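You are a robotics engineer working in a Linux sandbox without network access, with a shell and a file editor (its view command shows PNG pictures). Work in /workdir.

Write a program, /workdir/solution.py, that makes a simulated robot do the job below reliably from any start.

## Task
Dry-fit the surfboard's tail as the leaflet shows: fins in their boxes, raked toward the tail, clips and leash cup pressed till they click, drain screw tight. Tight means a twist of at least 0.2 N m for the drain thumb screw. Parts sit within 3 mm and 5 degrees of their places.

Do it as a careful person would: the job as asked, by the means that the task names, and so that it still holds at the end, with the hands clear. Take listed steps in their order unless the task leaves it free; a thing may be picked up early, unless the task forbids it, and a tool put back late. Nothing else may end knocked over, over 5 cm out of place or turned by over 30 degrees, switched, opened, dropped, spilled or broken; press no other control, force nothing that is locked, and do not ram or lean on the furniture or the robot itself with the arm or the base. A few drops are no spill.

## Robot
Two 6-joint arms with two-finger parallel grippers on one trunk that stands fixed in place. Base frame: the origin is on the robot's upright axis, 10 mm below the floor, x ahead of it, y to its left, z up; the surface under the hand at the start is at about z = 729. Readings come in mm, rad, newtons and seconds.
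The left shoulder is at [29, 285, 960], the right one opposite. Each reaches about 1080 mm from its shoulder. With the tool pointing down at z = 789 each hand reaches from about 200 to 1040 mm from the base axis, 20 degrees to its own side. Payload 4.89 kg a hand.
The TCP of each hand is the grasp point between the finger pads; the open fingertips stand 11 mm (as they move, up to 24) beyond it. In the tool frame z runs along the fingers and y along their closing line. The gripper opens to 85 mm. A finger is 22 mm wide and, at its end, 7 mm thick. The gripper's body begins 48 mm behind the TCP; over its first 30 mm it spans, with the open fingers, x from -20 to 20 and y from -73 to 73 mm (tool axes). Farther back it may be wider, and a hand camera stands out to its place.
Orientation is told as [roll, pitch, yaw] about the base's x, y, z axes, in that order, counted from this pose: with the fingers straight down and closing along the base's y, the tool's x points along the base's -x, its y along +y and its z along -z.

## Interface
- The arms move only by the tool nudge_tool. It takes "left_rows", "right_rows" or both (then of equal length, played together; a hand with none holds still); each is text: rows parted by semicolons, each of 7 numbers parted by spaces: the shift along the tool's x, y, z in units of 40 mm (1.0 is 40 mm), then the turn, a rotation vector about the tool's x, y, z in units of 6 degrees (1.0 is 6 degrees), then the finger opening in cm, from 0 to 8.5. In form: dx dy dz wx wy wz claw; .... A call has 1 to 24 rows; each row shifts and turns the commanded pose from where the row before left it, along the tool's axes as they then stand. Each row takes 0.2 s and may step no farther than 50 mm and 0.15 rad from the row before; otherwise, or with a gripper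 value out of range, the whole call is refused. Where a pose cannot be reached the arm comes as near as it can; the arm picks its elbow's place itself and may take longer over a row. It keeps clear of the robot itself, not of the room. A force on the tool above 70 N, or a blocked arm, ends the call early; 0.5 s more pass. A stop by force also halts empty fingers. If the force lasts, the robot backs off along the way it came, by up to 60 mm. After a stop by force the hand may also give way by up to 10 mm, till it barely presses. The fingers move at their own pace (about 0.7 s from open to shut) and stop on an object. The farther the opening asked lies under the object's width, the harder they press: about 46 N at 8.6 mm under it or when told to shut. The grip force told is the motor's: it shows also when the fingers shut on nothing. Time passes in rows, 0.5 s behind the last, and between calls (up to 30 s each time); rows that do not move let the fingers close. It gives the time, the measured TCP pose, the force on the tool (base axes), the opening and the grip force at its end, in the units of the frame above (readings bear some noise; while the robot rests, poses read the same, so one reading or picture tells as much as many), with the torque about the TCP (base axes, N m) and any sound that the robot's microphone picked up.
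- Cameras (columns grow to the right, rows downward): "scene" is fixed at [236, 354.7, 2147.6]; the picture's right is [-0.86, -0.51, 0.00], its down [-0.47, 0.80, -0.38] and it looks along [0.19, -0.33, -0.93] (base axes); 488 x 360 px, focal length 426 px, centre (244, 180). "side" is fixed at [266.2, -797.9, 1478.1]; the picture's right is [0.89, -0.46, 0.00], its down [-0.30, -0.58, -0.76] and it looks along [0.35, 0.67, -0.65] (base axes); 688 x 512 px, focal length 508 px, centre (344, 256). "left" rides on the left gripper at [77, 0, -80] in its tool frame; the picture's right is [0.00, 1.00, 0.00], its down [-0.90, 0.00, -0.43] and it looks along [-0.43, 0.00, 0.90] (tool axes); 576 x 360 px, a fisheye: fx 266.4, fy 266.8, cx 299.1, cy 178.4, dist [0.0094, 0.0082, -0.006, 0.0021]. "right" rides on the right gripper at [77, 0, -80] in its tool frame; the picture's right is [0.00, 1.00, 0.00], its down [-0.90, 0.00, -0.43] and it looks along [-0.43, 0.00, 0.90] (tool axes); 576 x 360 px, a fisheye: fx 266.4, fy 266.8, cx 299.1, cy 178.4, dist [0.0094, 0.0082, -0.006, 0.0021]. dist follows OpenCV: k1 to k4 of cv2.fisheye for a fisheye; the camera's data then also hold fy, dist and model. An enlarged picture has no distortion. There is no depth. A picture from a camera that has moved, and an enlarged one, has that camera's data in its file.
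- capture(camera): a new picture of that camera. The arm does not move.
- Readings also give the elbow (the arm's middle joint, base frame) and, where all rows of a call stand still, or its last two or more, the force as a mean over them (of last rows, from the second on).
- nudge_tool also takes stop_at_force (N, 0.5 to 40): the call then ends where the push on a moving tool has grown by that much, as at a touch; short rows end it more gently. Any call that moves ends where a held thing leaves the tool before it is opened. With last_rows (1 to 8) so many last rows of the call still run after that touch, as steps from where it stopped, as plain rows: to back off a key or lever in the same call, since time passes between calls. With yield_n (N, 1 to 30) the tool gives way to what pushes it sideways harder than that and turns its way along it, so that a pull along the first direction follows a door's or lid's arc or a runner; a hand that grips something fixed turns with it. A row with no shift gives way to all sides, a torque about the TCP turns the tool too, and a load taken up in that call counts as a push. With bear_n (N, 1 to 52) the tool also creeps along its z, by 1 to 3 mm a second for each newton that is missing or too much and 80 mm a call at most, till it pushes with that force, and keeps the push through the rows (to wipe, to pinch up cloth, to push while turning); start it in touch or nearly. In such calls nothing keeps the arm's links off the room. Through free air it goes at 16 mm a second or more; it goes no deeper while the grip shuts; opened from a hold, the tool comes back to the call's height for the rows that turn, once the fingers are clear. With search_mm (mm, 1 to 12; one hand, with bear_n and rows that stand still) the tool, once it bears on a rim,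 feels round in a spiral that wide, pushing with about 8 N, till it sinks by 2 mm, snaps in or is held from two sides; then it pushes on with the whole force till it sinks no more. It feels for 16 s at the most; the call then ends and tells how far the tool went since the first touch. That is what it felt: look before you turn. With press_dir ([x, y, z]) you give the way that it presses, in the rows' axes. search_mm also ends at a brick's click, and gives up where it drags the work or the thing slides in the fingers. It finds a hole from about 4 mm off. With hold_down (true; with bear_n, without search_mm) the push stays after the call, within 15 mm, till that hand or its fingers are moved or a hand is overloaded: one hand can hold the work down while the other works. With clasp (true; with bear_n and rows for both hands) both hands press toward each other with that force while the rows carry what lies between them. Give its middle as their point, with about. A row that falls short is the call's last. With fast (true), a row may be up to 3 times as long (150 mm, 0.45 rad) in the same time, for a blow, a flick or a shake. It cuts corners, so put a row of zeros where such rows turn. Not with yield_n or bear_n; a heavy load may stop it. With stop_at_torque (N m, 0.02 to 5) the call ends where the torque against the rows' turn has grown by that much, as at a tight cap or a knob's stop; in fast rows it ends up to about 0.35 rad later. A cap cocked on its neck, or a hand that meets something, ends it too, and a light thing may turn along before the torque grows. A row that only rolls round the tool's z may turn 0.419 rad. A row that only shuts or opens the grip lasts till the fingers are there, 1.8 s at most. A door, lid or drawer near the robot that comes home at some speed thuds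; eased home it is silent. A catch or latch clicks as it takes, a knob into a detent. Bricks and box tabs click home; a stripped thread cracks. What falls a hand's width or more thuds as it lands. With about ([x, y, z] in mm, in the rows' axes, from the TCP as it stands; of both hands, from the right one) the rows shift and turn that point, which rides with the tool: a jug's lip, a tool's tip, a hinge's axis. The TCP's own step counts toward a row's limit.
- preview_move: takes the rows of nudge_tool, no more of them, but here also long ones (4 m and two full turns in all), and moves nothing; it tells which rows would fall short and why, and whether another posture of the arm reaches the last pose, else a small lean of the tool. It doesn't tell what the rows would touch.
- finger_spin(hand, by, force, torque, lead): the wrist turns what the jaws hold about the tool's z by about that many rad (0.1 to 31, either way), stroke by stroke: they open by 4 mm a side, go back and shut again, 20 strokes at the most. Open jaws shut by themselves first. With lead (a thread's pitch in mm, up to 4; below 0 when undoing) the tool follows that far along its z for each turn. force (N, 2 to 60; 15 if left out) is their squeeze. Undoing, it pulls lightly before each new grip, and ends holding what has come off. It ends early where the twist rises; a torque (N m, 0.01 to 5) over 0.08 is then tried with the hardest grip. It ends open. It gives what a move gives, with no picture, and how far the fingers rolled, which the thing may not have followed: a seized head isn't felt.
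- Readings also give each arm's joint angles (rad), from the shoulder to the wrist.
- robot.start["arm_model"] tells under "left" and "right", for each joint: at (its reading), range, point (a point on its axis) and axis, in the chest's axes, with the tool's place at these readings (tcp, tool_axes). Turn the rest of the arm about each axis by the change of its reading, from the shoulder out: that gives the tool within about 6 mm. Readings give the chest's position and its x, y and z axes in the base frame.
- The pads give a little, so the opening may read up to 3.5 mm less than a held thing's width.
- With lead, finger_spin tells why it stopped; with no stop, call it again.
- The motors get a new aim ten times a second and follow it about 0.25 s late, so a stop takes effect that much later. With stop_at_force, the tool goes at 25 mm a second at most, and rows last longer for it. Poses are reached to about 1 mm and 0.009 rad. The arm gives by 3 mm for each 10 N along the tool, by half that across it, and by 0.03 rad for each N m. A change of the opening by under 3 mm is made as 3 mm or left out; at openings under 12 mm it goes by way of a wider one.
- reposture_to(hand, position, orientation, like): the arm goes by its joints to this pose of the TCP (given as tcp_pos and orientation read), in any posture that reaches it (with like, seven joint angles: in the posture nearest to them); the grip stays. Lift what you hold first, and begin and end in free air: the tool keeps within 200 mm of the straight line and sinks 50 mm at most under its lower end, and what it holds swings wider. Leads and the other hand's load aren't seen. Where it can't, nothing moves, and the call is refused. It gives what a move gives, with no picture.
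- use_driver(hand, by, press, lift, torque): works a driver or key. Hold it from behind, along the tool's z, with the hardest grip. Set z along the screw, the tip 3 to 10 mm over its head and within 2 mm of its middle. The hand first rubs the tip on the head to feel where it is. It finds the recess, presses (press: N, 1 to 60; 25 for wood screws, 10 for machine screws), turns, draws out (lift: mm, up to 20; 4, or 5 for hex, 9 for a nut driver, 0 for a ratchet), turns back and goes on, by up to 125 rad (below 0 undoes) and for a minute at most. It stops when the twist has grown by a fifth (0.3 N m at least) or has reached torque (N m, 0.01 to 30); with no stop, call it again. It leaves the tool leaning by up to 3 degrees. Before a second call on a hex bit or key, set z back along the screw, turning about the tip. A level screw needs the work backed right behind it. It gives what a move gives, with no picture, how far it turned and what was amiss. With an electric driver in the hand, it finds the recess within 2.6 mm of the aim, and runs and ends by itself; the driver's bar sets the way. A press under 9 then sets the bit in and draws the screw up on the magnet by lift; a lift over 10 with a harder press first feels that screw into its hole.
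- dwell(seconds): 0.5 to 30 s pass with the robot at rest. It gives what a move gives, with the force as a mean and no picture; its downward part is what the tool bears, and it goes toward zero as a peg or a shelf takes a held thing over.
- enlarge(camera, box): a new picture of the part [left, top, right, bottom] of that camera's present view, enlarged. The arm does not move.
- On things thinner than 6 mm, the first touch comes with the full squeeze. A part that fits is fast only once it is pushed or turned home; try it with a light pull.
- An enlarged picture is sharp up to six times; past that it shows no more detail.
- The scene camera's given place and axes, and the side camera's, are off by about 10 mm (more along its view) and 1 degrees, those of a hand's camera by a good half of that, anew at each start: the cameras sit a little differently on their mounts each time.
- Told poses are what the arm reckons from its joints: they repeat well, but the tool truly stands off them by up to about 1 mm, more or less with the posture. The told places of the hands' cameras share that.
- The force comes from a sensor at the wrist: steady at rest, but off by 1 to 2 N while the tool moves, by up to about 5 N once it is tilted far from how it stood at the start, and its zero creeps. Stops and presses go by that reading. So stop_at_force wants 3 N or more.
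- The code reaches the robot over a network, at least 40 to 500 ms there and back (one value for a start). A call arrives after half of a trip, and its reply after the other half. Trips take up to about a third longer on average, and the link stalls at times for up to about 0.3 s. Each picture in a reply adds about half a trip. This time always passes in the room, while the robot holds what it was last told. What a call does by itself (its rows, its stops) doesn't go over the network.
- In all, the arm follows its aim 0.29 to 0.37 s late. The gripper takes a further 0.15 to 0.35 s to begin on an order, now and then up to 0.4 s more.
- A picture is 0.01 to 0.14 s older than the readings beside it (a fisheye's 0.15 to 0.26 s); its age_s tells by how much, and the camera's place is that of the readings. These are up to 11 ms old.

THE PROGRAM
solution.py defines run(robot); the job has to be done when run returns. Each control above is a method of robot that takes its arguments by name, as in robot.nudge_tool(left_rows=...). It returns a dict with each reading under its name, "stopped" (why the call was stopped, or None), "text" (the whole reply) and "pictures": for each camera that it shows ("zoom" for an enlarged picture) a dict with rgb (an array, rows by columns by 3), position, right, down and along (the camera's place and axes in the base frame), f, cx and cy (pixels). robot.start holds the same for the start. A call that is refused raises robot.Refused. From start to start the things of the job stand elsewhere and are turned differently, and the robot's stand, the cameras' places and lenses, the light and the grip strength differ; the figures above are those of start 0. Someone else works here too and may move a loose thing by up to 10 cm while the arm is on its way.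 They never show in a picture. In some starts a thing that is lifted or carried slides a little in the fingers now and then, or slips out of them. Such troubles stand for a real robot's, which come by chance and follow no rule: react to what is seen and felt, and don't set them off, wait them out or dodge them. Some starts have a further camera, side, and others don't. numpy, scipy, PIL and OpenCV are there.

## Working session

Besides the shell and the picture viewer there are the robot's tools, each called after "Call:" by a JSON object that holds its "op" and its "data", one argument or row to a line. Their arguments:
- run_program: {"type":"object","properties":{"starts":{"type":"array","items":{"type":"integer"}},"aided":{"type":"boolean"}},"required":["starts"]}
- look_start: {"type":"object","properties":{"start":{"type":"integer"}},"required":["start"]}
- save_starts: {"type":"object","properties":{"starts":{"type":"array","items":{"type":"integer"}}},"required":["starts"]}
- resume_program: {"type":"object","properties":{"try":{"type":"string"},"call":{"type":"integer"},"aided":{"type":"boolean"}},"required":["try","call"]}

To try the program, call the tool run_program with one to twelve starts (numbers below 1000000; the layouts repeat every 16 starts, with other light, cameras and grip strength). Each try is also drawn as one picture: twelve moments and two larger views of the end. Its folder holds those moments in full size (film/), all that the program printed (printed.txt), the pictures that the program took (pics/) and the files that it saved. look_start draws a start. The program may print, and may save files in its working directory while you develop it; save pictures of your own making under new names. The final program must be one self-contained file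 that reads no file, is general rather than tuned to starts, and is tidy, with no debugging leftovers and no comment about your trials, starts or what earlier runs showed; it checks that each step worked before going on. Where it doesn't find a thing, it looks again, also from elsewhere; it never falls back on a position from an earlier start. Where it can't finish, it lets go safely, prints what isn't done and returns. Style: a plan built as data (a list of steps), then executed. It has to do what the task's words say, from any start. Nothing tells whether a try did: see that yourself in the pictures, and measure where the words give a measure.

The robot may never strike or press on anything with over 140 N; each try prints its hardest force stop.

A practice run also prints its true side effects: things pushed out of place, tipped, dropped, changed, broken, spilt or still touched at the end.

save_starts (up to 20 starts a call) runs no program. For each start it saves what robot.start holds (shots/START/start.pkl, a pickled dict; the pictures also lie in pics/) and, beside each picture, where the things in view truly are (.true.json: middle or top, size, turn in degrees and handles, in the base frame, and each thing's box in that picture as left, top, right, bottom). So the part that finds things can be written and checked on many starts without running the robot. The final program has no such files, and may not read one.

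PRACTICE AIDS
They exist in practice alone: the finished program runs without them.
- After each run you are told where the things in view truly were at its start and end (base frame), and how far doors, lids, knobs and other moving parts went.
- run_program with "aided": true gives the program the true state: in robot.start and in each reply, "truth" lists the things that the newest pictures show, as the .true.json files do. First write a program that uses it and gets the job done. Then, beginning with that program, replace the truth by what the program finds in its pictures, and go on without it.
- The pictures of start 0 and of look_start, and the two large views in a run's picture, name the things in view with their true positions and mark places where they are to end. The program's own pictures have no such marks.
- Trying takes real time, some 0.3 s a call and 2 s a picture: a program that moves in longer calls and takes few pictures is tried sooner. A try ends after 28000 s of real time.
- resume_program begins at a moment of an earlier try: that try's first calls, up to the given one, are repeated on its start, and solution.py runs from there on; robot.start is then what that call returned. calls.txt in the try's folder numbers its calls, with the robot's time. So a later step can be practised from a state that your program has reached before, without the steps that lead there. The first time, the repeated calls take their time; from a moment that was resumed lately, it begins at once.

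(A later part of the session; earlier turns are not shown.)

```bash
cd /workdir && cat lg.sh ev.sh; sh lg.sh 040_start6 330 400 200
```

```text
#!/bin/sh
# lg.sh run from to
awk -v a=$2 -v b=$3 '$1+0>=a && $1+0<=b' /workdir/runs/$1/log.txt | grep -v -e CHECKPOINT -e genexpr | sed 's/  */ /g; s/ \. nudge//; s/t=[0-9]* //' | cut -c1-${4:-130}
#!/bin/sh
sh /workdir/lg.sh $1 $2 $3 400 | grep -E '> (pick|drag|hand|draw|survey)|SETBACK|SEEK|GAUGE|SUNK|DROP|DOWN|LOOK 0\.[0-6]' | sed -E "s/\.[0-9]+ \|/ |/g; s/([0-9]{2})\.[0-9]{2} /\1 /g; s/', '/ /g; s/(\.[0-9])[0-9]{5,}/\1/; s/SETBACK/!/" | grep -v 'staged drop' | cut -c1-${4:-105}
330 LOOK 0.93 [-0.76 1.28 -0.33 | -1 -1 -0]
331 l [ 534.3 -213.7 787.5] F [0.2 0.4 1. ] w 34.6 
332 l stop=6 [ 534.2 -214.1 767.3] F [-0.3 -0.3 1.3] w 34.6 
333 l [ 534.3 -214.1 767.5] F [ 0.1 -0.2 1.3] w 26.2 
334 l [ 533.9 -214. 782. ] F [0.1 0. 0.4] w 26.2 
334 > insert drain
334 ROUTES 0/86/45 0/85/45 0/87/45 0/92/45
335 l [849. 281.5 866.4] F [ 0. -0.1 0.4] w 26.2 
336 l [839.5 284.2 866.4] F [0.7 0.3 0.7] w 26.2 
337 HAND 0.96 [-0.42 0.22 0.47 | 0 -29 0]
338 SEAT 1.00 [0.95 -0.62 -0.09 | -0 0 0] lean 0.00
339 l [793.1 293.6 861.7] F [ 0.2 -0.1 0.5] w 26.2 
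340 l [793.2 294.2 846.6] F [ 0.3 -0.4 1.4] w 26.2 
341 l [793.2 294.1 846.2] F [-0.3 -0.3 0.3] w 26.2 
342 l [794.2 294.3 846.7] F [ 0. -0.1 0.6] w 26.2 
343 l [793.9 294.5 846.4] F [-0.2 -0.1 0.6] w 26.2 
344 l stop=10 [793.5 294.9 837. ] F [-0.6 -0.5 2.4] w 26.2 TOUCH 
344 SUNK 6.1 of 11.8
345 l [793.5 294.9 837. ] F [-0.3 -0.5 0.7] w 34.9 
346 l [794. 294.9 861.8] F [-0.3 -0.3 0.2] w 34.9 
347 l [785.5 296.6 859.1] F [-0.1 -0.5 1. ] w 40.0 
348 l [785.5 296.5 859. ] F [-0.1 -0.6 0.8] w 40.0 
349 l stop=6.0 [785.8 296.3 833.5] F [ 0.2 -0.3 0.9] w 39.7 
350 . finge l by=20 forc=25 torq=0.3 lead=1.5 [785.5 296.8 829.2] F [0.5 0.6 0.6] w 38.7 {'fingers rolled': 18.151, 'strokes': 7}
351 . finge l by=20 forc=25 torq=0.3 lead=1.5 [785.3 296.6 828. ] F [0. 0.3 0.8] w 38.7 the twist at the wrist rose to the torque asked for {'fingers rolled': 8.465, 'strokes': 5}
352 l [785. 296.6 858. ] F [-0.3 -0.1 0.3] w 38.7 
353 l [784.7 296.7 864. ] F [-0.3 0.4 0.4] w 0.0 
354 l [784.8 296.7 864.1] F [-0.2 0.2 0.6] w 0.0 
355 l stop=4 [785.1 296.5 839.9] F [ 0. -0.2 1.8] w 0.0 TOUCH 
355 PROUD 0.2
355 PROUD 0.2
356 l [784.9 296.5 869.6] F [0.1 0.3 0.2] w 0.0 
356 STEP 10 ('fit', 'keel', 'middle', 'inspect')
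356 > draw_fin keel [785.59 -431.24 732.48 | -3 11 1228]
357 l [ 400.4 679.6 1121.9] F [0.1 0. 0.7] w 0.0 
358 l [ 400.4 679.5 1120. ] F [-0.2 -0.1 1.1] w 0.0 
359 r [ 728.4 -399. 987.8] F [-0.1 -0.2 -0.4] w 85.1 
360 r [ 729. -399.9 988.9] F [ 0. 0.3 -0.2] w 85.1 
361 LOOK 0.97 [-0.94 -1.08 0.29 | 2 -0 6]
362 RACK 1.00 [-0.04 -0.02 0. 0.02]
362 RACK 1.00 [-0.02 0. ]
362 RACK 0.65 [0.]
362 RACK 0.39 [0. 0.02]
362 RACK 0.89 [0. 0.02]
363 r [ 758.4 -519.6 938.6] F [-0.9 0.1 -1.6] w 48.3 
364 r stop=6 [ 757.6 -518.4 868.7] F [-0.1 0.5 -0.7] w 48.3 
365 r [ 757.6 -518.4 868.6] F [-0.3 0.7 -0.4] w 3.5 
366 r [ 757.9 -518.1 888.1] F [-1.1 0.1 -3.3] w 3.5 
366 > hand_over right [700.00 -150.00 769.29 | 1 -1 1571] [7.18 -0.00 61.47 | -3123 0 345]
367 r [ 700.8 -242.3 904.3] F [-1. -0.3 -2.5] w 3.5 
368 l [678.2 -59.4 925.6] F [-0.4 0.6 1.1] w 30.1 
369 l [ 700.5 -125.2 904.2] F [-0.2 0.3 0.6] w 30.1 
370 l stop=6 [ 701. -141.2 834.3] F [-0.4 0.2 1.2] w 30.1 
371 l stop=6 [ 701.6 -142. 831.6] F [-0.3 0. 1.2] w 30.1 
372 l [ 701.7 -141.9 831.5] F [-0.8 0.3 1.5] w 6.1 
373 r [ 700.9 -242. 904.2] F [-1. 0.2 -2. ] w 19.8 
374 r [ 700.7 -303.2 939.4] F [-1. -0.5 -2.2] w 19.8 
375 r [ 629. -210.8 962.9] F [-0.1 0.5 0.4] w 84.8 
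376 r [ 626.3 -207.2 963.7] F [ 0.3 1.2 -0.1] w 84.8 
377 GAUGE 0.94 [-1.74 -0.05 0.28 | -10 7 9]
377 > insert middle
378 r [ 398.7 -679.3 1119.9] F [ 0.1 0.6 -0.2] w 84.8 
378 ROUTES 0/43/69 0/58/69 0/63/69 100/77/109
379 l [704.7 140.8 886.1] F [-0.3 -0.5 -0.3] w 6.1 
380 HAND 0.97 [0.08 -0.12 -0.00 | 0 0 -0]
381 SEAT 0.98 [-0.24 0.60 -0.21 | 0 -1 -4] lean 0.00
382 l [751.6 132.2 884. ] F [-1.1 0. 0. ] w 6.1 
383 l [751.3 132.4 869.3] F [-0.3 0.1 -0.1] w 6.1 
384 l stop=4 [751.4 132.1 860.2] F [-0.3 0.1 -0.4] w 6.1 
385 l stop=4 [752.4 137.2 860.9] F [-1. -2.2 -1.2] w 6.1 
385 TOE [1.90 -0.38 -5.63 | -3 8 2]
386 l stop=6.0 [751.9 133.2 857.8] F [-0.9 -3. 0. ] w 6.1 
387 l stop=10 [751.9 133. 851.4] F [-1.2 -4.1 1.3] w 6.1 TOUCH 
387 SUNK 10.8 of 13.7
388 l [751.8 133.6 872.5] F [-0.3 0.1 -0.4] w 6.1 
389 l [ 698.4 -149.3 886.5] F [-0.4 0.8 -0.1] w 6.1 
390 l [ 700.1 -149.5 889.4] F [-0.6 0.5 -0.5] w 6.1 
391 r [ 586.8 -236. 1042.2] F [0.2 0.5 0.4] w 84.8 
392 r [ 586.4 -237.4 1040.2] F [0. 0.5 0.3] w 84.8 
393 GAUGE 0.92 [0.03 -0.21 -1.02 | -6 6 6]
394 r [ 397.9 -679.3 1120. ] F [0.8 0.7 0. ] w 84.8 
395 r [ 400.1 -680.2 1119.9] F [ 0.4 0.3 -0.1] w 84.8 
395 ROUTES 0/43/67 0/57/67 0/56/67 100/76/105
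396 l [704. 140.4 887. ] F [-0.5 0.4 -0.7] w 6.1 
397 HAND 0.97 [-0.11 0.22 0.05 | -0 -0 1]
398 SEAT 0.98 [0.36 0.35 -0.17 | 0 -1 0] lean 0.00
399 l [750.7 133. 884. ] F [-0.9 0. 0. ] w 6.1 
400 l [750.9 133. 869.7] F [-0.6 0.1 0.2] w 6.1 
```

```bash
cd /workdir && sh lg.sh 040_start14 335 402 200
```

```text
335 r [ 401.5 -680.1 1120.5] F [0.1 1.2 0. ] w 85.3 
336 r [ 399.5 -680.7 1120.3] F [ 0.2 0.8 -0.3] w 85.3 
336 ROUTES 0/103/75 0/106/75 0/145/128 100/110/88
337 l [554.1 418.9 899.4] F [-1.2 -0.4 0.6] w 5.7 
338 l [552.2 418.4 897. ] F [-1. -0.8 0.2] w 5.7 
339 HAND 0.77 [0.42 -0.04 0.09 | -0 -0 -0]
340 SEAT 1.00 [0.14 0.92 0.09 | -0 0 -1] lean 0.00
341 l [597.6 429.9 894. ] F [-0.4 -0.4 0.2] w 5.7 
342 l [597.7 429.9 879.1] F [-1.2 0. 1. ] w 5.7 
343 l [597.7 429.9 879.5] F [-1.1 0.1 0.9] w 5.2 
344 l [597.5 430.4 879.1] F [-0.8 0.6 0.3] w 5.2 
345 l stop=4 [597.5 430.6 878.4] F [-0.4 0.2 1.3] w 5.2 TOUCH 
345 SUNK -11.7 of 13.7
346 l [597.4 430.8 882.2] F [-0.1 0.2 0.4] w 5.2 
347 l [ 638.6 -150.4 886.2] F [-0.5 -0.6 0.2] w 5.2 
348 l [ 640.6 -149.8 889.4] F [-0.5 -1.1 -0.5] w 5.2 
349 r [ 579.1 -244.5 993.8] F [-0.5 -0.4 -0.7] w 85.3 
350 GAUGE 0.82 [-0.42 0.15 4.35 | -4 74 13]
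351 r [ 399.6 -680.3 1119.6] F [-0.1 0.8 0. ] w 85.3 
351 ROUTES 0/105/78 0/107/78 0/145/128 100/116/88
352 l [553.9 422.6 901.9] F [-1.1 -0.1 0.3] w 5.2 
353 l [551.6 422. 900.1] F [-0.8 -0.3 0.5] w 5.2 
354 HAND 0.84 [1.29 -0.05 0.13 | -0 0 0]
355 SEAT 1.00 [-0.07 1.00 0.17 | -0 1 -1] lean 0.00
356 l [596.2 433.3 897.4] F [-0.9 -0.6 0.8] w 5.2 
357 l [596.5 433.4 883.2] F [-1.2 -0.4 0.7] w 5.2 
358 l [595.6 433.7 882.6] F [-0.7 0.3 0.3] w 5.2 
359 l [596.2 433.2 882.6] F [-1.7 -0.2 1. ] w 5.2 
360 l stop=4 [596.6 433.2 876.6] F [-0.9 -0.3 1.6] w 5.2 TOUCH 
360 SUNK -6.1 of 13.7
361 l [596.4 433.2 885.5] F [-0.8 0.4 0. ] w 5.2 
361 SETBACK the keel has swung in the fingers
362 l [596.5 433.3 885.4] F [-0.6 0.3 0.1] w 5.2 
362 STEP 10 ('fit', 'keel', 'middle', 'inspect')
362 > hand_over left [640.00 -150.00 769.66 | -81 79 1570] [-92.89 0.00 134.45 | 2718 -0 1575]
363 l [ 639. -125.2 841. ] F [-0.4 0.5 0.7] w 5.2 
364 l [ 639.9 -124.5 842.6] F [-0.9 -0.3 0.7] w 5.2 
365 r [ 639. -289. 956.3] F [ 0.3 -0.2 -1.3] w 30.0 
366 r [ 638.9 -289.2 956.4] F [ 0.4 0. -1.3] w 30.0 
367 r stop=6 [ 639.9 -231.2 914. ] F [-0.3 -0.7 -1. ] w 30.0 
368 r stop=6 [ 639.3 -228.6 912.4] F [-0.1 -0.6 -0.9] w 30.0 
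369 r [ 639.4 -228.6 912.3] F [ 0.7 -0.5 -0.8] w 3.6 
370 l [ 639.6 -124.6 842.5] F [-0.6 0.2 1.6] w 20.8 
371 l [640.3 -85.8 902.3] F [-0.5 -0.5 0.4] w 20.8 
371 > hand_over right [640.00 -150.00 769.66 | 1 -1 1571] [7.18 -0.00 61.34 | -3123 0 345]
372 l [ 399.2 680.7 1119.3] F [ 0.4 -0.9 0.3] w 20.8 
373 l [ 399.2 680.5 1119.4] F [ 0.4 -0.8 0.4] w 20.8 
374 r [ 640.1 -243. 903.6] F [ 0.5 0.4 -1.5] w 3.6 
375 l [630. -91. 913.6] F [-0.6 -0.7 1.3] w 30.0 
376 l [ 640.7 -125.9 904.5] F [-1.1 -0.5 1. ] w 30.0 
377 l stop=6 [ 640.4 -141.3 833.6] F [-0.2 -0.8 1.1] w 30.0 
378 l stop=6 [ 640.4 -142.5 830.4] F [-0.6 -0.2 0.9] w 30.0 
379 l [ 640.4 -142.5 830.4] F [ 0. -0.2 0.9] w 6.1 
380 r [ 640.4 -243.2 903.4] F [ 0.3 0.4 -1.3] w 19.9 
381 r [ 640.4 -304.2 939. ] F [ 0.1 0.5 -1.8] w 19.9 
382 r [ 569.2 -212. 961.1] F [-0.2 -0.4 -0.8] w 85.3 
383 r [ 566.4 -208. 961.7] F [-0.2 0.1 -0.6] w 85.3 
384 GAUGE 0.83 [-1.64 -0.28 2.38 | -5 34 13]
384 > insert middle
385 r [ 400.1 -679.7 1120.4] F [ 0.2 0.7 -0.3] w 85.3 
385 ROUTES 0/92/66 0/103/68 0/127/108 100/94/68
386 l [552.4 414.1 887.8] F [ 0.1 -0.6 1.1] w 6.1 
387 HAND 0.81 [0.10 0.31 -0.01 | 0 0 -0]
388 SEAT 1.00 [0.08 0.98 -0.10 | -0 -1 -1] lean 0.00
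389 l [597.5 426.2 885.2] F [-0.3 -0.9 0.4] w 6.1 
390 l [597.4 426.2 869.9] F [-1. 0. 0.9] w 6.1 
391 l [598.6 424.9 870.7] F [-0.5 -0.1 0.5] w 6.1 
392 l [598.1 425. 871.4] F [-1.2 -0.5 0.3] w 6.1 
393 l stop=4 [598.2 425. 863.6] F [-0.8 -0.2 0.6] w 6.1 
394 l stop=4 [597.5 429.4 863.6] F [-0.8 -1. 0.5] w 6.1 TOUCH 
394 TOE [1.59 -0.18 -4.11 | 1 0 -3]
395 l stop=6.0 [598.8 424.7 860.7] F [-0.2 -1. 0.1] w 6.1 
396 l stop=10 [599. 424.6 852.3] F [-1.6 -2. 8.7] w 6.1 
396 SUNK 11.7 of 13.7
397 l [598.8 424.6 852.3] F [-0.9 -0.6 1.3] w 22.1 
398 l [597.7 424.2 924.1] F [-0.5 -0.3 0.9] w 22.1 
399 l [599.7 424.5 927.3] F [-0.5 -0.7 0.9] w 22.1 
400 l [526.7 369.5 981.7] F [-0.6 0.6 1.5] w 85.3 
401 fit inspect 0.96 [0.69 0.06 2.85 | -3 -2 -3]
401 SETBACK the keel does not stand right
401 STEP 10 ('fit', 'keel', 'middle', 'inspect')
401 > pick keel [600.79 414.72 790.31 | 1 -5 1789] left [7.18 -0.00 61.34 | -3123 0 345] 20.000000000000004
402 l [599.3 421.6 911.8] F [-1.2 -0.9 1.7] w 19.9 
```

```bash
cd /workdir && for s in 0 10 15; do echo == $s; grep -E "STEP 1[0-4]|TOE|inspect [0-9]" -A0 runs/040_start$s/log.txt | cut -c1-110 | sed 's/  */ /g'; grep -E "SUNK" runs/040_start$s/log.txt | sed 's/  */ /g' | tr '\n' ';'; echo; done; for s in 6 14; do echo == $s;  grep -E "TOE|SUNK|inspect [0-9]" runs/040_start$s/log.txt | sed 's/  */ /g' | tail -n +9 | head -30; done
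```

```text
== 0
297 STEP 10 ('fit', 'keel', 'middle', 'inspect')
--
326 TOE [1.04 0.42 -5.24 | 4 0 -3]
--
333 fit inspect 0.97 [1.17 0.06 1.36 | -4 -4 -3]
--
333 STEP 11 ('fit', 'large fin', 'front right', 'inspect')
--
363 TOE [2.27 0.06 -3.78 | -2 4 -2]
--
370 fit inspect 0.93 [1.66 0.08 1.01 | 3 -6 -2]
--
370 STEP 12 ('fit', 'large fin', 'front left', 'inspect')
--
405 TOE [1.90 -0.33 -4.16 | -5 3 1]
--
411 fit inspect 0.92 [1.55 0.06 1.44 | 1 -2 -2]
--
411 STEP 13 ('fit', 'small fin', 'rear right', 'inspect')
--
443 TOE [2.91 -0.16 -5.22 | 3 7 -4]
--
459 TOE [1.26 -0.23 -4.23 | -0 -0 0]
--
466 fit inspect 0.85 [1.79 -0.05 0.44 | 4 -1 -1]
--
466 STEP 14 ('fit', 'small fin', 'rear left', 'inspect')
--
498 TOE [1.58 -0.15 -4.18 | -3 5 -5]
--
505 fit inspect 0.73 [2.14 -0.06 0.16 | 2 1 -1]
83 SUNK 14.4 of 14.4;111 SUNK 13.9 of 16.1;135 SUNK 13.3 of 13.5;164 SUNK 11.4 of 11.2;204 SUNK 13.5 of 13.7;230 SUNK 12.3 of 11.9;252 SUNK 12.5 of 12.7;285 SUNK 6.5 of 12.5;328 SUNK 13.0 of 14.6;365 SUNK 13.3 of 14.6;407 SUNK 12.8 of 14.6;445 SUNK 9.6 of 14.6;461 SUNK 13.1 of 14.6;500 SUNK 13.4 of 14.6;578 SUNK 8.5 of 10.0;606 SUNK 10.6 of 10.4;635 SUNK 10.5 of 10.4;659 SUNK 10.5 of 10.4;
== 10
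373 STEP 10 ('fit', 'keel', 'middle', 'inspect')
--
404 TOE [1.71 0.38 -3.63 | -3 3 -4]
--
411 fit inspect 0.97 [1.21 0.09 1.51 | -3 -6 -2]
--
411 STEP 11 ('fit', 'large fin', 'front right', 'inspect')
--
445 TOE [2.62 -0.27 -3.71 | -1 2 3]
--
452 fit inspect 0.90 [1.22 0.04 1.27 | 3 -6 -1]
--
452 STEP 12 ('fit', 'large fin', 'front left', 'inspect')
--
483 TOE [2.16 -0.17 -4.78 | 0 0 -2]
--
489 fit inspect 0.91 [0.64 0.01 0.89 | 6 -8 -2]
--
489 STEP 13 ('fit', 'small fin', 'rear right', 'inspect')
--
522 TOE [1.86 0.42 -4.86 | -1 4 3]
--
529 fit inspect 0.95 [1.23 -0.06 -0.02 | 4 -1 -0]
--
529 STEP 14 ('fit', 'small fin', 'rear left', 'inspect')
--
597 TOE [1.80 -0.05 -5.43 | -6 2 0]
--
604 fit inspect 0.69 [1.15 -0.02 -0.12 | 2 0 -0]
88 SUNK 13.0 of 14.1;120 SUNK 11.8 of 13.4;223 SUNK 10.8 of 12.3;254 SUNK 13.7 of 14.6;285 SUNK 12.5 of 12.0;311 SUNK 13.1 of 12.6;333 SUNK 13.8 of 13.6;361 SUNK 6.8 of 12.5;406 SUNK 13.0 of 14.6;447 SUNK 12.7 of 14.6;485 SUNK 13.1 of 14.6;524 SUNK 13.4 of 14.6;584 SUNK -11.0 of 14.6;599 SUNK 13.7 of 14.6;623 SUNK 11.4 of 10.4;645 SUNK 11.5 of 10.4;672 SUNK 11.2 of 10.4;770 SUNK 10.9 of 10.4;826 SUNK 10.8 of 10.4;
== 15
273 STEP 10 ('fit', 'keel', 'middle', 'inspect')
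--
302 TOE [0.85 -0.07 -5.76 | 4 3 0]
--
309 fit inspect 0.92 [0.49 0.11 -0.05 | -2 -4 -1]
--
309 STEP 11 ('fit', 'large fin', 'front right', 'inspect')
--
343 TOE [0.84 0.05 -3.30 | 3 -2 -1]
--
349 fit inspect 0.80 [-0.60 0.05 0.32 | 4 -8 -1]
--
349 STEP 12 ('fit', 'large fin', 'front left', 'inspect')
--
380 TOE [1.39 1.03 -4.92 | 0 6 -2]
--
387 fit inspect 0.97 [-0.02 0.04 -0.12 | 1 -8 -1]
--
387 STEP 13 ('fit', 'small fin', 'rear right', 'inspect')
--
418 TOE [0.81 0.46 -4.54 | 3 0 4]
--
425 fit inspect 0.89 [-0.71 0.01 -0.51 | 7 -10 -0]
--
425 STEP 14 ('fit', 'small fin', 'rear left', 'inspect')
--
462 TOE [1.20 -0.30 -3.51 | -2 8 -1]
--
469 fit inspect 0.82 [-0.25 0.01 -0.52 | 2 0 0]
61 SUNK 9.1 of 9.3;85 SUNK 10.7 of 10.8;113 SUNK 7.8 of 9.8;142 SUNK 8.3 of 9.7;187 SUNK 11.7 of 11.9;211 SUNK 9.5 of 9.7;236 SUNK 9.2 of 10.0;261 SUNK 5.5 of 11.4;304 SUNK 13.4 of 13.2;345 SUNK 7.2 of 13.2;382 SUNK 12.7 of 13.2;420 SUNK 13.0 of 13.2;464 SUNK 12.9 of 13.2;490 SUNK 7.5 of 8.8;518 SUNK 7.3 of 8.9;549 SUNK 7.9 of 9.2;577 SUNK 8.1 of 9.5;604 SUNK 7.9 of 7.4;
== 6
385 TOE [1.90 -0.38 -5.63 | -3 8 2]
387 SUNK 10.8 of 13.7
408 TOE [1.51 0.05 -4.23 | 4 8 -1]
410 SUNK 10.8 of 13.7
428 TOE [2.09 -0.16 -3.91 | -1 3 -1]
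430 SUNK 10.6 of 13.7
447 TOE [1.08 -0.53 -5.03 | -4 2 0]
449 SUNK 11.1 of 13.7
463 TOE [1.08 0.32 -5.67 | -2 6 2]
465 SUNK 10.8 of 13.7
479 TOE [0.56 0.02 -5.54 | -2 4 -0]
481 SUNK 10.7 of 13.7
493 TOE [2.54 0.19 -4.34 | -3 5 -0]
495 SUNK 10.9 of 13.7
511 TOE [-0.38 0.17 -5.39 | -3 0 -0]
513 SUNK 11.4 of 13.7
536 TOE [1.17 -0.49 -5.13 | 1 2 4]
538 SUNK 11.0 of 13.7
559 TOE [1.35 0.01 -4.94 | 8 2 2]
561 SUNK 11.2 of 13.7
573 TOE [2.07 0.08 -5.16 | 0 8 -2]
575 SUNK 10.6 of 13.7
592 TOE [1.48 -0.17 -5.19 | -6 2 1]
594 SUNK 11.1 of 13.7
614 TOE [1.49 -0.05 -4.51 | -2 6 -1]
616 SUNK 10.9 of 13.7
630 TOE [0.81 0.00 -5.26 | -2 3 -5]
632 SUNK 10.6 of 13.7
657 TOE [2.95 -0.94 -4.98 | 2 3 3]
659 SUNK 10.8 of 13.7
== 14
309 SUNK -12.3 of 13.7
326 TOE [1.30 -0.25 -5.26 | -3 2 3]
328 SUNK 11.1 of 13.7
345 SUNK -11.7 of 13.7
360 SUNK -6.1 of 13.7
394 TOE [1.59 -0.18 -4.11 | 1 0 -3]
396 SUNK 11.7 of 13.7
401 fit inspect 0.96 [0.69 0.06 2.85 | -3 -2 -3]
419 TOE [1.48 -0.15 -6.13 | 0 2 -0]
421 SUNK 10.6 of 13.7
441 TOE [1.65 0.11 -5.10 | 1 2 2]
443 SUNK 10.1 of 13.7
460 TOE [2.25 -0.38 -5.77 | 5 3 -2]
462 SUNK 11.1 of 13.7
478 SUNK -6.6 of 13.7
494 TOE [1.05 -0.22 -5.66 | -1 2 2]
496 SUNK 12.3 of 13.7
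500 fit inspect 0.94 [0.35 0.04 2.93 | -2 -1 -2]
524 TOE [1.37 0.08 -4.98 | 6 5 -0]
526 SUNK 11.1 of 13.7
545 TOE [1.79 -0.09 -4.50 | 0 7 -6]
547 SUNK 11.0 of 13.7
566 TOE [2.18 -0.71 -4.45 | -3 5 1]
568 SUNK 11.2 of 13.7
589 TOE [1.44 -0.18 -4.44 | -2 6 -3]
591 SUNK 10.7 of 13.7
610 SUNK -8.1 of 13.7
630 TOE [0.80 -0.22 -5.01 | -2 4 -3]
632 SUNK 10.8 of 13.7
648 TOE [2.05 0.11 -5.41 | -3 2 2]
```

```bash
cd /workdir && sed -n 1,135p src/c_kit.py
```

```text
# ----------------------------------------------------------------- the kit
# Shapes at the kit's nominal size; its true scale is measured.  The board's frame lies
# in its top at the middle pocket, with x toward the nose.

POCKETS = {                     # name: x, y, length
    "front left": (140, 165, 136), "front right": (140, -165, 136),
    "rear left": (-15, 110, 116), "rear right": (-15, -110, 116),
    "middle": (0, 0, 166),
}
HOLES = {"drain": (180, 0, 22), "leash": (-145, 0, 28)}     # name: x, y, diameter
HOSTS = ("short box", "medium box", "long box", "collar", "cup")       # these go into the board itself
UNKEYED = ("collar", "screw")      # these look and fit the same however they are turned about their axes
BOARD_HEIGHT = 80.0
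BOARD_OUTLINE = np.array([(-190, 92), (-178, 113), (-140, 136), (-60, 169), (0, 189), (100, 212), (400, 250)])
TABS = {"small fin": 69, "large fin": 89, "keel": 119}
PASSABLE = ("clip", *TABS)      # these have room for the fingers of both hands
RACK_SLOTS = {104: "small fin", 52: "small fin", 0: "large fin", -52: "large fin", -104: "keel"}
RAIL_FEET = {"screw": 7.5, "clip": 9.5}     # how high above the table these stand in their rail
STOCK = {"short box": 2, "medium box": 2, "long box": 1, "collar": 1, "cup": 1, "screw": 1,
         "small fin": 2, "large fin": 2, "keel": 1, "clip": 5, "rack": 1}
LEVEL = (3, 3, 0.5, 0.005, 0.005, 0.2)      # how unsure the pose of a thing on a level surface is
FACES = np.pi / 2 * np.array([  # the ways to rest, in the order of the turns that it takes to get upright
    (0, 0, 0), (0, 1, 0), (0, -1, 0), (1, 0, 0), (-1, 0, 0), (2, 0, 0)])
PROPPED = {"clip": [(0, 0.77, 0)], "screw": [(0, 0.96, 0)]}     # these can also rest aslant, on shank and head
SOCKET = 12.2                   # from a box's end to the middle of its clip socket
FIN_PROFILE = np.array([        # in chords behind the blade's front, and in blade heights
    (0, 0), (.06, .127), (.169, .289), (.291, .44), (.432, .584), (.636, .745), (.839, .867), (1.02, .945),
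    (1.214, .998), (1.27, 1), (1.321, .953), (1.291, .872), (1.197, .747), (1.077, .597), (.989, .446),
    (.95, .296), (.961, .148), (1, 0)])


class Solid:
    """An upright block, or without a width a cylinder, with rounded edges."""

    def __init__(self, length, width, low, high, rounding, chamfer=0):
        half = np.array([length, width or length]) / 2
        self.low, self.high, self.rounding = np.r_[-half, low], np.r_[half, high], rounding
        self.round = not width
        corners = circle(2, count=32)[:, :2] if self.round else np.array([(1, -1), (1, 1), (-1, 1), (-1, -1)])
        self.core = corners * (half - rounding)
        if chamfer:
            self.core = np.hstack([self.core + chamfer * unit(np.roll(self.core, way, 0) - self.core)
                                   for way in (1, -1)]).reshape(-1, 2)

    def silhouette(self, eye, step=None):
        r, ends = self.rounding, np.roll(self.core, -1, 0)
        normals = np.cross(np.c_[unit(ends - self.core), 0 * ends[:, 0]], UP)
        front = ((eye[:2] - self.core) * normals[:, :2]).sum(1) > r
        levels = {-1: self.low[2] + r, 1: self.high[2] - r}
        lines = [(np.r_[a, z], np.r_[b, z], normal + way * UP)
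                 for way, z in levels.items() for a, b, normal, seen in zip(self.core, ends, normals, front)
                 if seen != ((eye[2] - z) * way > r)]
        lines += [(np.r_[a, levels[-1]], np.r_[a, levels[1]], normals[i] + normals[i - 1])
                  for i, a in enumerate(self.core) if front[i] != front[i - 1]]
        edges = np.vstack([segment(*line, 0, step) for line in lines])
        normal = unit(np.cross(edges[:, 3:6], edges[:, :3] - eye))
        edges[:, 6:9] = normal * np.sign((normal * edges[:, 6:9]).sum(1, keepdims=True))
        edges[:, :3] += r * edges[:, 6:9]
        return edges

    def covers(self, eye, points):
        """Which of the points lie before or behind this solid, seen from eye."""
        size = np.array([0.92, 0.38, 1]) if self.round else 1
        blocks = [(pose(turn=turn * UP), self.low * size, self.high * size)
                  for turn in np.arange(4 if self.round else 1) * np.pi / 4]
        return blocked(eye, 2 * points - eye, blocks)

    def points(self):
        points = lattice(self.low, self.high, max(4.0, min(self.high[:2]) / 10))
        points = points[((points == self.low) | (points == self.high)).any(1)]
        if self.round:
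            radius = np.linalg.norm(points[:, :2], axis=1, keepdims=True)
            points[:, :2] *= self.high[0] / np.maximum(radius, self.high[0])
        return points


@dataclass(eq=False)
class Kind:
    """A sort of part.  Its frame lies in the middle of its foot, with z up and x along it."""
    name: str
    solids: list
    depth: float                    # how far it goes into its seat
    hue: tuple = None               # middle and half width in degrees, least saturation
    marks: np.ndarray = field(default_factory=lambda: np.zeros((0, 10)))
    blade: np.ndarray = None        # a fin's outline

    def __post_init__(self):
        self.points = np.vstack([solid.points() for solid in self.solids])
        if self.blade is not None:
            outline = self.blade[:, ::2].astype(np.float32)
            inner = [p for p in lattice(self.blade.min(0), self.blade.max(0), 5.0)
                     if cv2.pointPolygonTest(outline, (p[0], p[2]), False) > 0]
            self.points = np.vstack([self.points, inner, self.rim()[:, :3]])
        self.body = self.solids[-1]
        self.low, self.high = self.points.min(0), self.points.max(0)
        self.middle = (self.low + self.high) / 2
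        self.faces = FACES[[0, 3, 4]] if self.blade is not None else FACES[[0, 1, 2, 5]] if self.body.round else FACES

    def rim(self):
        return np.vstack([segment(a, b, np.cross((0, 1, 0), unit(b - a))) for a, b in zip(self.blade, self.blade[1:])])

    def broadside(self, eye):
        return abs(unit(eye - self.middle)[1]) > 0.3

    def edges(self, eye):
        """The edges that show from eye, which is given in the part's frame."""
        if self.blade is not None:
            tab = self.body.silhouette(eye, 1.2)
            toe = tab[tab[:, 0] > self.blade[0, 0] - 4]
            if not self.broadside(eye):
                return toe
            return np.vstack([toe[::3], tab[tab[:, 2] < self.depth - 1][::4], self.rim()])
        edges = [solid.silhouette(eye, 1.5 if self.name == "clip" else None) for solid in self.solids]
        if len(self.solids) > 1:        # shank and head: keep the outline that they have together
            edges = [own[~other.covers(eye, own[:, :3])] for own, other in zip(edges, self.solids[::-1])]
        if unit(eye - self.body.high[2] * UP)[2] > 0.1:
            edges.append(self.marks)
        return np.vstack(edges)

    def coloured(self, colours):
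        """Which of the colours could be this part's."""
        if self.hue is None:
            return np.ones(colours.shape[:-1], bool)
        hsv = cv2.cvtColor(colours.reshape(1, -1, 3) / 255, cv2.COLOR_RGB2HSV).reshape(colours.shape)
        return (abs(wrap(hsv[..., 0] - self.hue[0], 360)) < self.hue[1]) & (hsv[..., 1] > self.hue[2])

    def colour_share(self, shot, T):
        """How much of the part, if it is at T, has the right colour in the picture."""
        points = apply(T, self.points + 0.2 * (self.points.mean(0) - self.points))
        if self.blade is None:
            points = points[points[:, 2] > points[:, 2].max() - 3]
        points = points[shot.shows(points)]
        return self.coloured(shot.colours(points)).mean() if len(points) else 0.0
```

```bash
cd /workdir && cat src/d_arm.py
```

```text
# -------------------------------------------------------------------- arms

TIP = 24.0                      # how far the nearly shut fingertips stand beyond the TCP
HAND_MARGINS = np.array([0.7] * 4 + [2.0] * 6 + [5.0] * 2)      # room that each of the hand's blocks needs


def tip_at(opening):
    """How far the fingertips stand beyond the TCP; they swing on links."""
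    return TIP - 56.9 + np.sqrt(57.15 ** 2 - (min(opening, 85) / 2 - 5.5) ** 2)


def hand_blocks(opening):
    """The gripper as blocks (low corner, high corner) in the tool's frame; the two pads come first."""
    half, tip = min(opening, 85) / 2, tip_at(opening)
    finger = [((-11, half, tip - 37), (11, half + 7, tip)),
              ((-8, half, tip - 39), (8, half + 13.5, tip - 6)),
              ((-19, half / 2, tip - 54), (19, half + 33, tip - 37)),
              ((-20, 6, tip - 69), (20, min(half + 44, 73), tip - 54))]
    other = [((a[0], -b[1], a[2]), (b[0], -a[1], b[2])) for a, b in finger]
    body = [((-20, -67, -78), (20, 67, -45)), ((-42, -42, -140), (42, 42, -72)),
            ((-60, -25, -135), (60, 25, -98)), ((52, -26, -120), (104, 26, -70))]
    return np.array([block for pair in zip(finger, other) for block in pair] + body, float)


@functools.lru_cache
def hand_points(opening):
    return np.vstack([lattice(low, high, 12) for low, high in hand_blocks(opening)])


def lowest(T, opening):
    """The height of the gripper's lowest corner."""
    return (hand_blocks(opening) * T[2, :3]).min(1).sum(1).min() + T[2, 3]


def hand_at(T, opening):
    """The gripper's blocks as they stand in a camera's view; the last three hold its own camera."""
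    return [(T, low - 1.5, high + 1.5) for low, high in hand_blocks(opening)]


class Arm:
    """One arm: its reach, its readings and its moves."""

    def __init__(self, robot, hand):
        self.robot, self.hand = robot, hand
        self.reply = robot.start
        self.aim = self.pose
        self.opening = min(self.width, 85.0)
        self.part = self.grasp = None           # what it holds, and the tool's pose in that part's frame
        self.doubts = 0                         # setbacks since it took hold of that part
        self.clicked = False
        self.mount = np.eye(4)
        self.first_shot = self.develop(robot.start["pictures"][hand])
        self.camera = inv(self.pose) @ self.first_shot.told
        model = robot.start["arm_model"][hand]
        point, axis = np.array(model["point"]), np.array(model["axis"])
        self.base = point[0] + robot.start["chest position"]
        self.span = sum(np.linalg.norm(np.cross(point[j] - point[i], axis[1])) for i, j in ((1, 3), (3, 4)))
        self.offset = (point[5] - point[0]) @ axis[1]
        self.wrist = abs((point[6] - point[5]) @ axis[5])
        self.length = abs((model["tcp"] - point[5]) @ axis[6])

    def read(self, name):
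        return self.reply[f"{self.hand}_{name}"]

    @property
    def pose(self):
        turn = Rotation.from_euler("xyz", self.read("orientation")).as_rotvec()
        return pose(self.read("tcp_pos"), turn) @ DOWN

    @property
    def pads(self):
        """The frame between the ends of the pads."""
        return self.pose @ shift(z=TIP - 5)

    @property
    def width(self):
        return self.read("width")

    @property
    def held(self):
        """The pose of the part in the hand."""
        return self.pose @ inv(self.grasp)

    @property
    def held_edges(self):
        """That part's edges as the hand's own camera sees them."""
        return self.part.kind.edges((self.grasp @ self.camera)[:3, 3])

    def wrist_points(self, T):
        """The three wrist joints' places with the tool at T, from the hand inward."""
        outer = T[:3, 3] - self.length * T[:3, 2]
        x, y, _ = outer - self.base
        bearing = np.arctan2(y, x) - np.arcsin(np.clip(self.offset / np.hypot(x, y), -1, 1))
        across = np.array([-np.sin(bearing), np.cos(bearing), 0.0])
        middle = outer - self.wrist * unit(np.cross(T[:3, 2], across))
        return np.array([outer, middle, middle - self.offset * across])

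    def slack(self, T):
        """How far the arm is from being fully stretched, folded or twisted with the tool at T."""
        outer, _, inner = wrist = self.wrist_points(T) - self.base
        stretch, twist = np.linalg.norm(inner), split(T)[5] - np.arctan2(inner[1], inner[0])
        across = np.hypot(wrist[:, 0], wrist[:, 1] + 2 * self.base[1]).min()        # from the other shoulder
        return min(self.span - stretch, stretch - 200, np.hypot(*outer[:2]) - 270, across - 290, 300 * (2.85 - abs(twist)))

    def drawn_in(self, T):
        """The pose T, brought toward the arm's base, or away from it, as far as is needed to reach it."""
        for step in (2, -2):
            inward = shift(*unit((self.base - T[:3, 3]) * (1, 1, 0)) * step)
            while self.slack(T) < 3 and self.slack(inward @ T) > self.slack(T) + 0.5:
                T = inward @ T
        return T

    def leant(self, frame, grasp, most):
        """A part's frame, leant about its x axis by no more than is needed to reach the grasp in it."""
        for lean in sorted(np.arange(-most, most + 0.005, 0.01), key=abs):
            T = frame @ pose(turn=(lean, 0, 0))
            if self.slack(shift(z=15) @ T @ grasp) > 7:
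                return T
        return frame

    def call(self, control, **arguments):
        self.reply = getattr(self.robot, control)(**arguments)
        self.clicked |= any(sound in str(self.reply.get("heard")) for sound in ("snap", "click"))
        return self.reply

    def play(self, poses, **options):
        """Run the tool through the poses.  Returns why it stopped early, or None."""
        for first in range(0, len(poses), 24):
            rows, aim = [], self.aim
            for T in poses[first:first + 24]:
                step, aim = inv(aim) @ T, T
                numbers = np.r_[step[:3, 3] / 40, np.degrees(turn_of(step)) / 6, self.opening / 10]
                rows.append(" ".join(f"{v:.6f}" for v in numbers))
            reply = self.call("nudge_tool", **{f"{self.hand}_rows": "; ".join(rows)}, **options)
            trouble = reply["stopped"] or next((key for key in reply if "out of reach" in key), None)
            distance, angle = gap(self.pose, aim)
            self.aim = self.pose if trouble or distance > 1.5 or angle > 0.016 else aim
            if trouble:
                return trouble
        return None

    def move(self, *targets, step=40.0, rest=0):
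        """Move through free air; anything that stops the arm is a setback."""
        poses = []
        for A, B in zip((self.aim,) + targets, targets):
            poses += between(A, B, step)
        if min(map(self.slack, poses)) < 0:
            raise Setback(f"the {self.hand} arm cannot reach that far")
        for _ in range(4):
            trouble = self.play(poses + poses[-1:] * rest)
            if trouble and (self.part or "left the tool" not in trouble):
                raise Setback(f"the {self.hand} arm was held up: {trouble}")
            if gap(self.aim, poses[-1])[0] < 0.1:
                return
            if np.linalg.norm(self.read("contact_force")) > 9:
                raise Setback(f"the {self.hand} arm has met something")
            poses, rest = between(self.aim, poses[-1], 10), 1

    def rise(self, height, step=10.0):
        self.move(self.drawn_in(shift(z=height) @ self.aim), step=step)

    def feel(self, target, force=6.0, step=3.0):
        """Move slowly; returns whether something was touched on the way."""
        return bool(self.play(between(self.aim, target, step, 0.02), stop_at_force=force))

    def bear(self, force):
        """Push straight down on what the tool touches, little by little, till it clicks or has that force."""
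        for _ in range(20):
            missing = force - self.read("contact_force")[2]
            deeper = shift(z=-np.clip(0.3 * missing, 1, 4)) @ self.aim
            if missing < 1 or self.clicked or self.play(between(self.aim, deeper, 0.5) + [deeper] * 2):
                return

    def grope(self):
        """Feel around for the hole on whose rim the held part stands."""
        self.play([self.aim] * 3, bear_n=10, search_mm=3, press_dir=(-self.aim[2, :3]).tolist())

    def settle(self, target, points, tolerance):
        """Stand at target so that points on the tool are within tolerance of their places, seen from above.

        The joints ignore very small changes, so each new try starts with a step away.
        """
        self.move(target, step=20)
        aim = target
        for attempt in range(10):
            miss = (apply(self.pose, points) - apply(target, points)) * (1, 1, 0)
            if np.linalg.norm(miss, axis=1).max() < tolerance * (1 + attempt / 8):
                break
            aim = shift(*-miss.mean(0) / (attempt + 2)) @ aim
            self.move(shift(-2.5, 2.5, 3) @ aim @ pose(turn=(0.012, 0.012, 0.02)), aim)

    def grip(self, opening):
        self.opening = float(np.clip(opening, 0, 85))
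        self.play([self.aim] * 2)

    def cloud(self, T, opening):
        """Points on the hand and the wrist with the tool at T."""
        ball = 70 * unit(lattice((-1, -1, -1), (1, 1, 1), 0.7))
        return np.vstack([apply(T, hand_points(opening))] + [point + ball for point in self.wrist_points(T)])

    def develop(self, picture, screen=(), blocks=()):
        return Shot(picture, self.mount, [*hand_at(self.pose, self.width)[:-3], *blocks], screen)

    def would_show(self, T, points, screen, blocks=()):
        """The share of the points that the camera would see with the tool at T."""
        shot = copy.copy(self.first_shot)
        shot.eye, shot.screen = T @ self.camera @ self.mount, screen
        shot.blocks = [*hand_at(T, self.width)[:-3], *blocks]
        return shot.shows(points).mean()

    def shoot(self, points=None, screen=(), blocks=()):
        """An enlarged picture of the points, or of all that lies clear of the fingers."""
        wide = self.first_shot
        low, high = np.array([wide.centre[0] - 145, 0]), np.array([wide.centre[0] + 145, 290])
        if points is not None:
            pixels = wide.lens(apply(inv(self.pose @ self.camera @ self.mount), points))
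            low, high = np.clip([pixels.min(0) - 14, pixels.max(0) + 14], 0, wide.size)
        side = int(np.clip(max(high - low), 96, min(wide.size)))
        left, top = (int(v) for v in np.clip((low + high - side) / 2, 0, wide.size - side))
        reply = self.robot.enlarge(camera=self.hand, box=[left, top, left + side, top + side])
        return self.develop(reply["pictures"]["zoom"], screen, blocks)

    def viewpoint(self, point, distance, yaw=0.0, slant=(0.0, 0.0)):
        """A tool pose whose camera looks down at the point, at another slant where the arm needs that."""
        away = unit((point - self.base) * (1, 1, 0))
        for lean in sorted(np.arange(-0.8, 2.0, 0.05), key=abs):
            ray = unit(np.r_[slant, -1.0] + lean * away)
            T = pose(turn=swing(-UP, ray)) @ tool((0, 0, 0), yaw, 0.3)
            T[:3, 3] = point - distance * max(1.0, lean) * ray - (T @ self.camera)[:3, 3]
            if self.slack(T) > 15:
                break
        return T
```

```bash
cd /workdir && for r in 040_start0 040_start2 040_start6 040_start10 040_start14 040_start15 033_start1 033_start7 033_start8 033_start13 030_start3 030_start4; do echo -n "$r: "; grep -E "PROUD" runs/$r/log.txt | awk '{print $3}' | head -16 | tr '\n' ' '; grep STOCK runs/$r/log.txt | cut -c1-24; grep -E "inspect [0-9]" runs/$r/log.txt | awk '{print $7}' | head -5| tr '\n' ' '; echo; done; sh lg.sh 040_start6 100 135 | grep -B8 -A3 PROUD | tail -40
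```

```text
040_start0: -0.2 0.1 -0.1 -0.1 -0.0 -0.0 0.0 -0.0 -0.1 -0.2 -0.5 -0.6 1.6 -0.3 0.2 0.2 66 STOCK 1.0430747423945
1.36 1.01 1.44 0.44 0.16 
040_start2: -0.3 -0.5 -0.6 -0.7 0.0 -0.1 -0.7 -0.8 -0.5 -0.6 -0.6 -0.7 1.1 -0.4 -0.1 -0.1 39 STOCK 0.9702502599105

040_start6: 0.6 0.6 0.5 0.3 0.5 0.5 0.8 0.6 0.5 0.5 0.3 0.2 1.7 0.1 0.2 0.2 67 STOCK 0.9821171963928

040_start10: -0.5 -0.6 -0.4 -0.5 -0.5 -0.6 -0.4 -0.4 -0.4 -0.5 -0.8 -0.8 0.9 -0.9 0.1 0.1 65 STOCK 1.0412986970055
1.51 1.27 0.89 -0.02 -0.12 
040_start14: -0.2 -0.4 -0.2 -0.1 -0.2 -0.4 -0.3 -0.4 -0.3 -0.6 -0.5 -0.6 -0.2 -0.2 0.4 0.4 36 STOCK 0.9787209841984
2.85 2.93 2.82 
040_start15: -0.9 -0.9 -0.7 -0.8 -0.8 -0.9 -0.8 -0.9 -0.5 -0.7 -0.6 -0.7 0.6 -0.6 -0.3 -0.3 39 STOCK 0.9461510634733
-0.05 0.32 -0.12 -0.51 -0.52 
033_start1: 0.1 -0.0 -0.2 -0.3 -0.1 -0.1 -0.1 -0.1 0.1 0.1 -0.4 -0.4 1.4 -0.4 -0.9 -0.9 34 STOCK 0.9856378635725
0.40 0.39 0.29 -0.12 -0.81 
033_start7: -0.7 -0.8 -0.6 -0.8 -0.6 -0.7 -0.4 -0.5 -0.6 -0.7 -1.0 -1.1 0.5 -0.9 -0.7 -0.7 63 STOCK 1.0730176687163
0.33 1.23 0.28 -0.90 -0.72 
033_start8: 0.4 0.4 0.3 0.1 0.2 0.1 0.4 0.2 0.6 0.4 -0.4 -0.4 1.8 0.4 -0.3 -0.3 33 STOCK 0.9657778028279
0.86 1.00 1.21 0.14 0.18 
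033_start13: -0.2 -0.4 -0.2 -0.3 -0.2 -0.3 -0.2 -0.4 -0.1 -0.2 -0.3 -0.4 0.7 -0.5 -0.1 -0.1 69 STOCK 1.0028026987274
1.06 0.77 0.70 0.13 -0.25 
030_start3: -0.8 -1.0 -0.4 -0.5 -0.6 -0.6 0.0 -0.1 -0.5 -0.6 -0.0 -0.2 0.7 -0.8 0.2 0.2 41 STOCK 1.0336328964695
0.25 0.88 0.20 -0.24 -1.16 
030_start4: 0.3 0.3 0.7 0.7 0.6 0.5 0.4 0.3 0.4 0.2 0.5 0.5 1.6 -0.1 0.6 0.6 76 STOCK 0.9425174515116
1.49 1.38 0.28 0.53 0.27 
110 l stop=10 [618. 290. 823.7] F [-0.3 0.8 0.6] w 29.4 
111 HAND 0.94 [0.27 -0.30 -0.04 | 0 1 -2]
111 SUNK 12.6 of 13.2
112 l [618.1 290. 823.8] F [0.3 0.1 0.8] w 37.8 
113 l [617.8 289.9 848.9] F [0.4 0.4 0.5] w 37.8 
114 l [618.5 289.3 850.9] F [0.5 0.3 0.3] w 19.5 
115 l [618.5 289.4 851. ] F [0.6 0.1 0.2] w 19.5 
116 l stop=4 [618.7 289.9 826.4] F [0.1 0.3 1.2] w 19.5 TOUCH 
116 PROUD 0.5
117 l [618.9 290. 826.3] F [-1.6 1.1 11.2] w 19.8 
118 l [618.9 290. 826.2] F [-2.2 0.7 13.4] w 19.8 
118 PROUD 0.3
119 l [618.5 290. 851.5] F [ 0.2 0.6 -0.1] w 19.5 
120 l [618.8 290. 855.6] F [ 0.5 0.4 -0.2] w 19.5 
120 STEP 4 ('fit', 'long box', 'middle', 'press')
```

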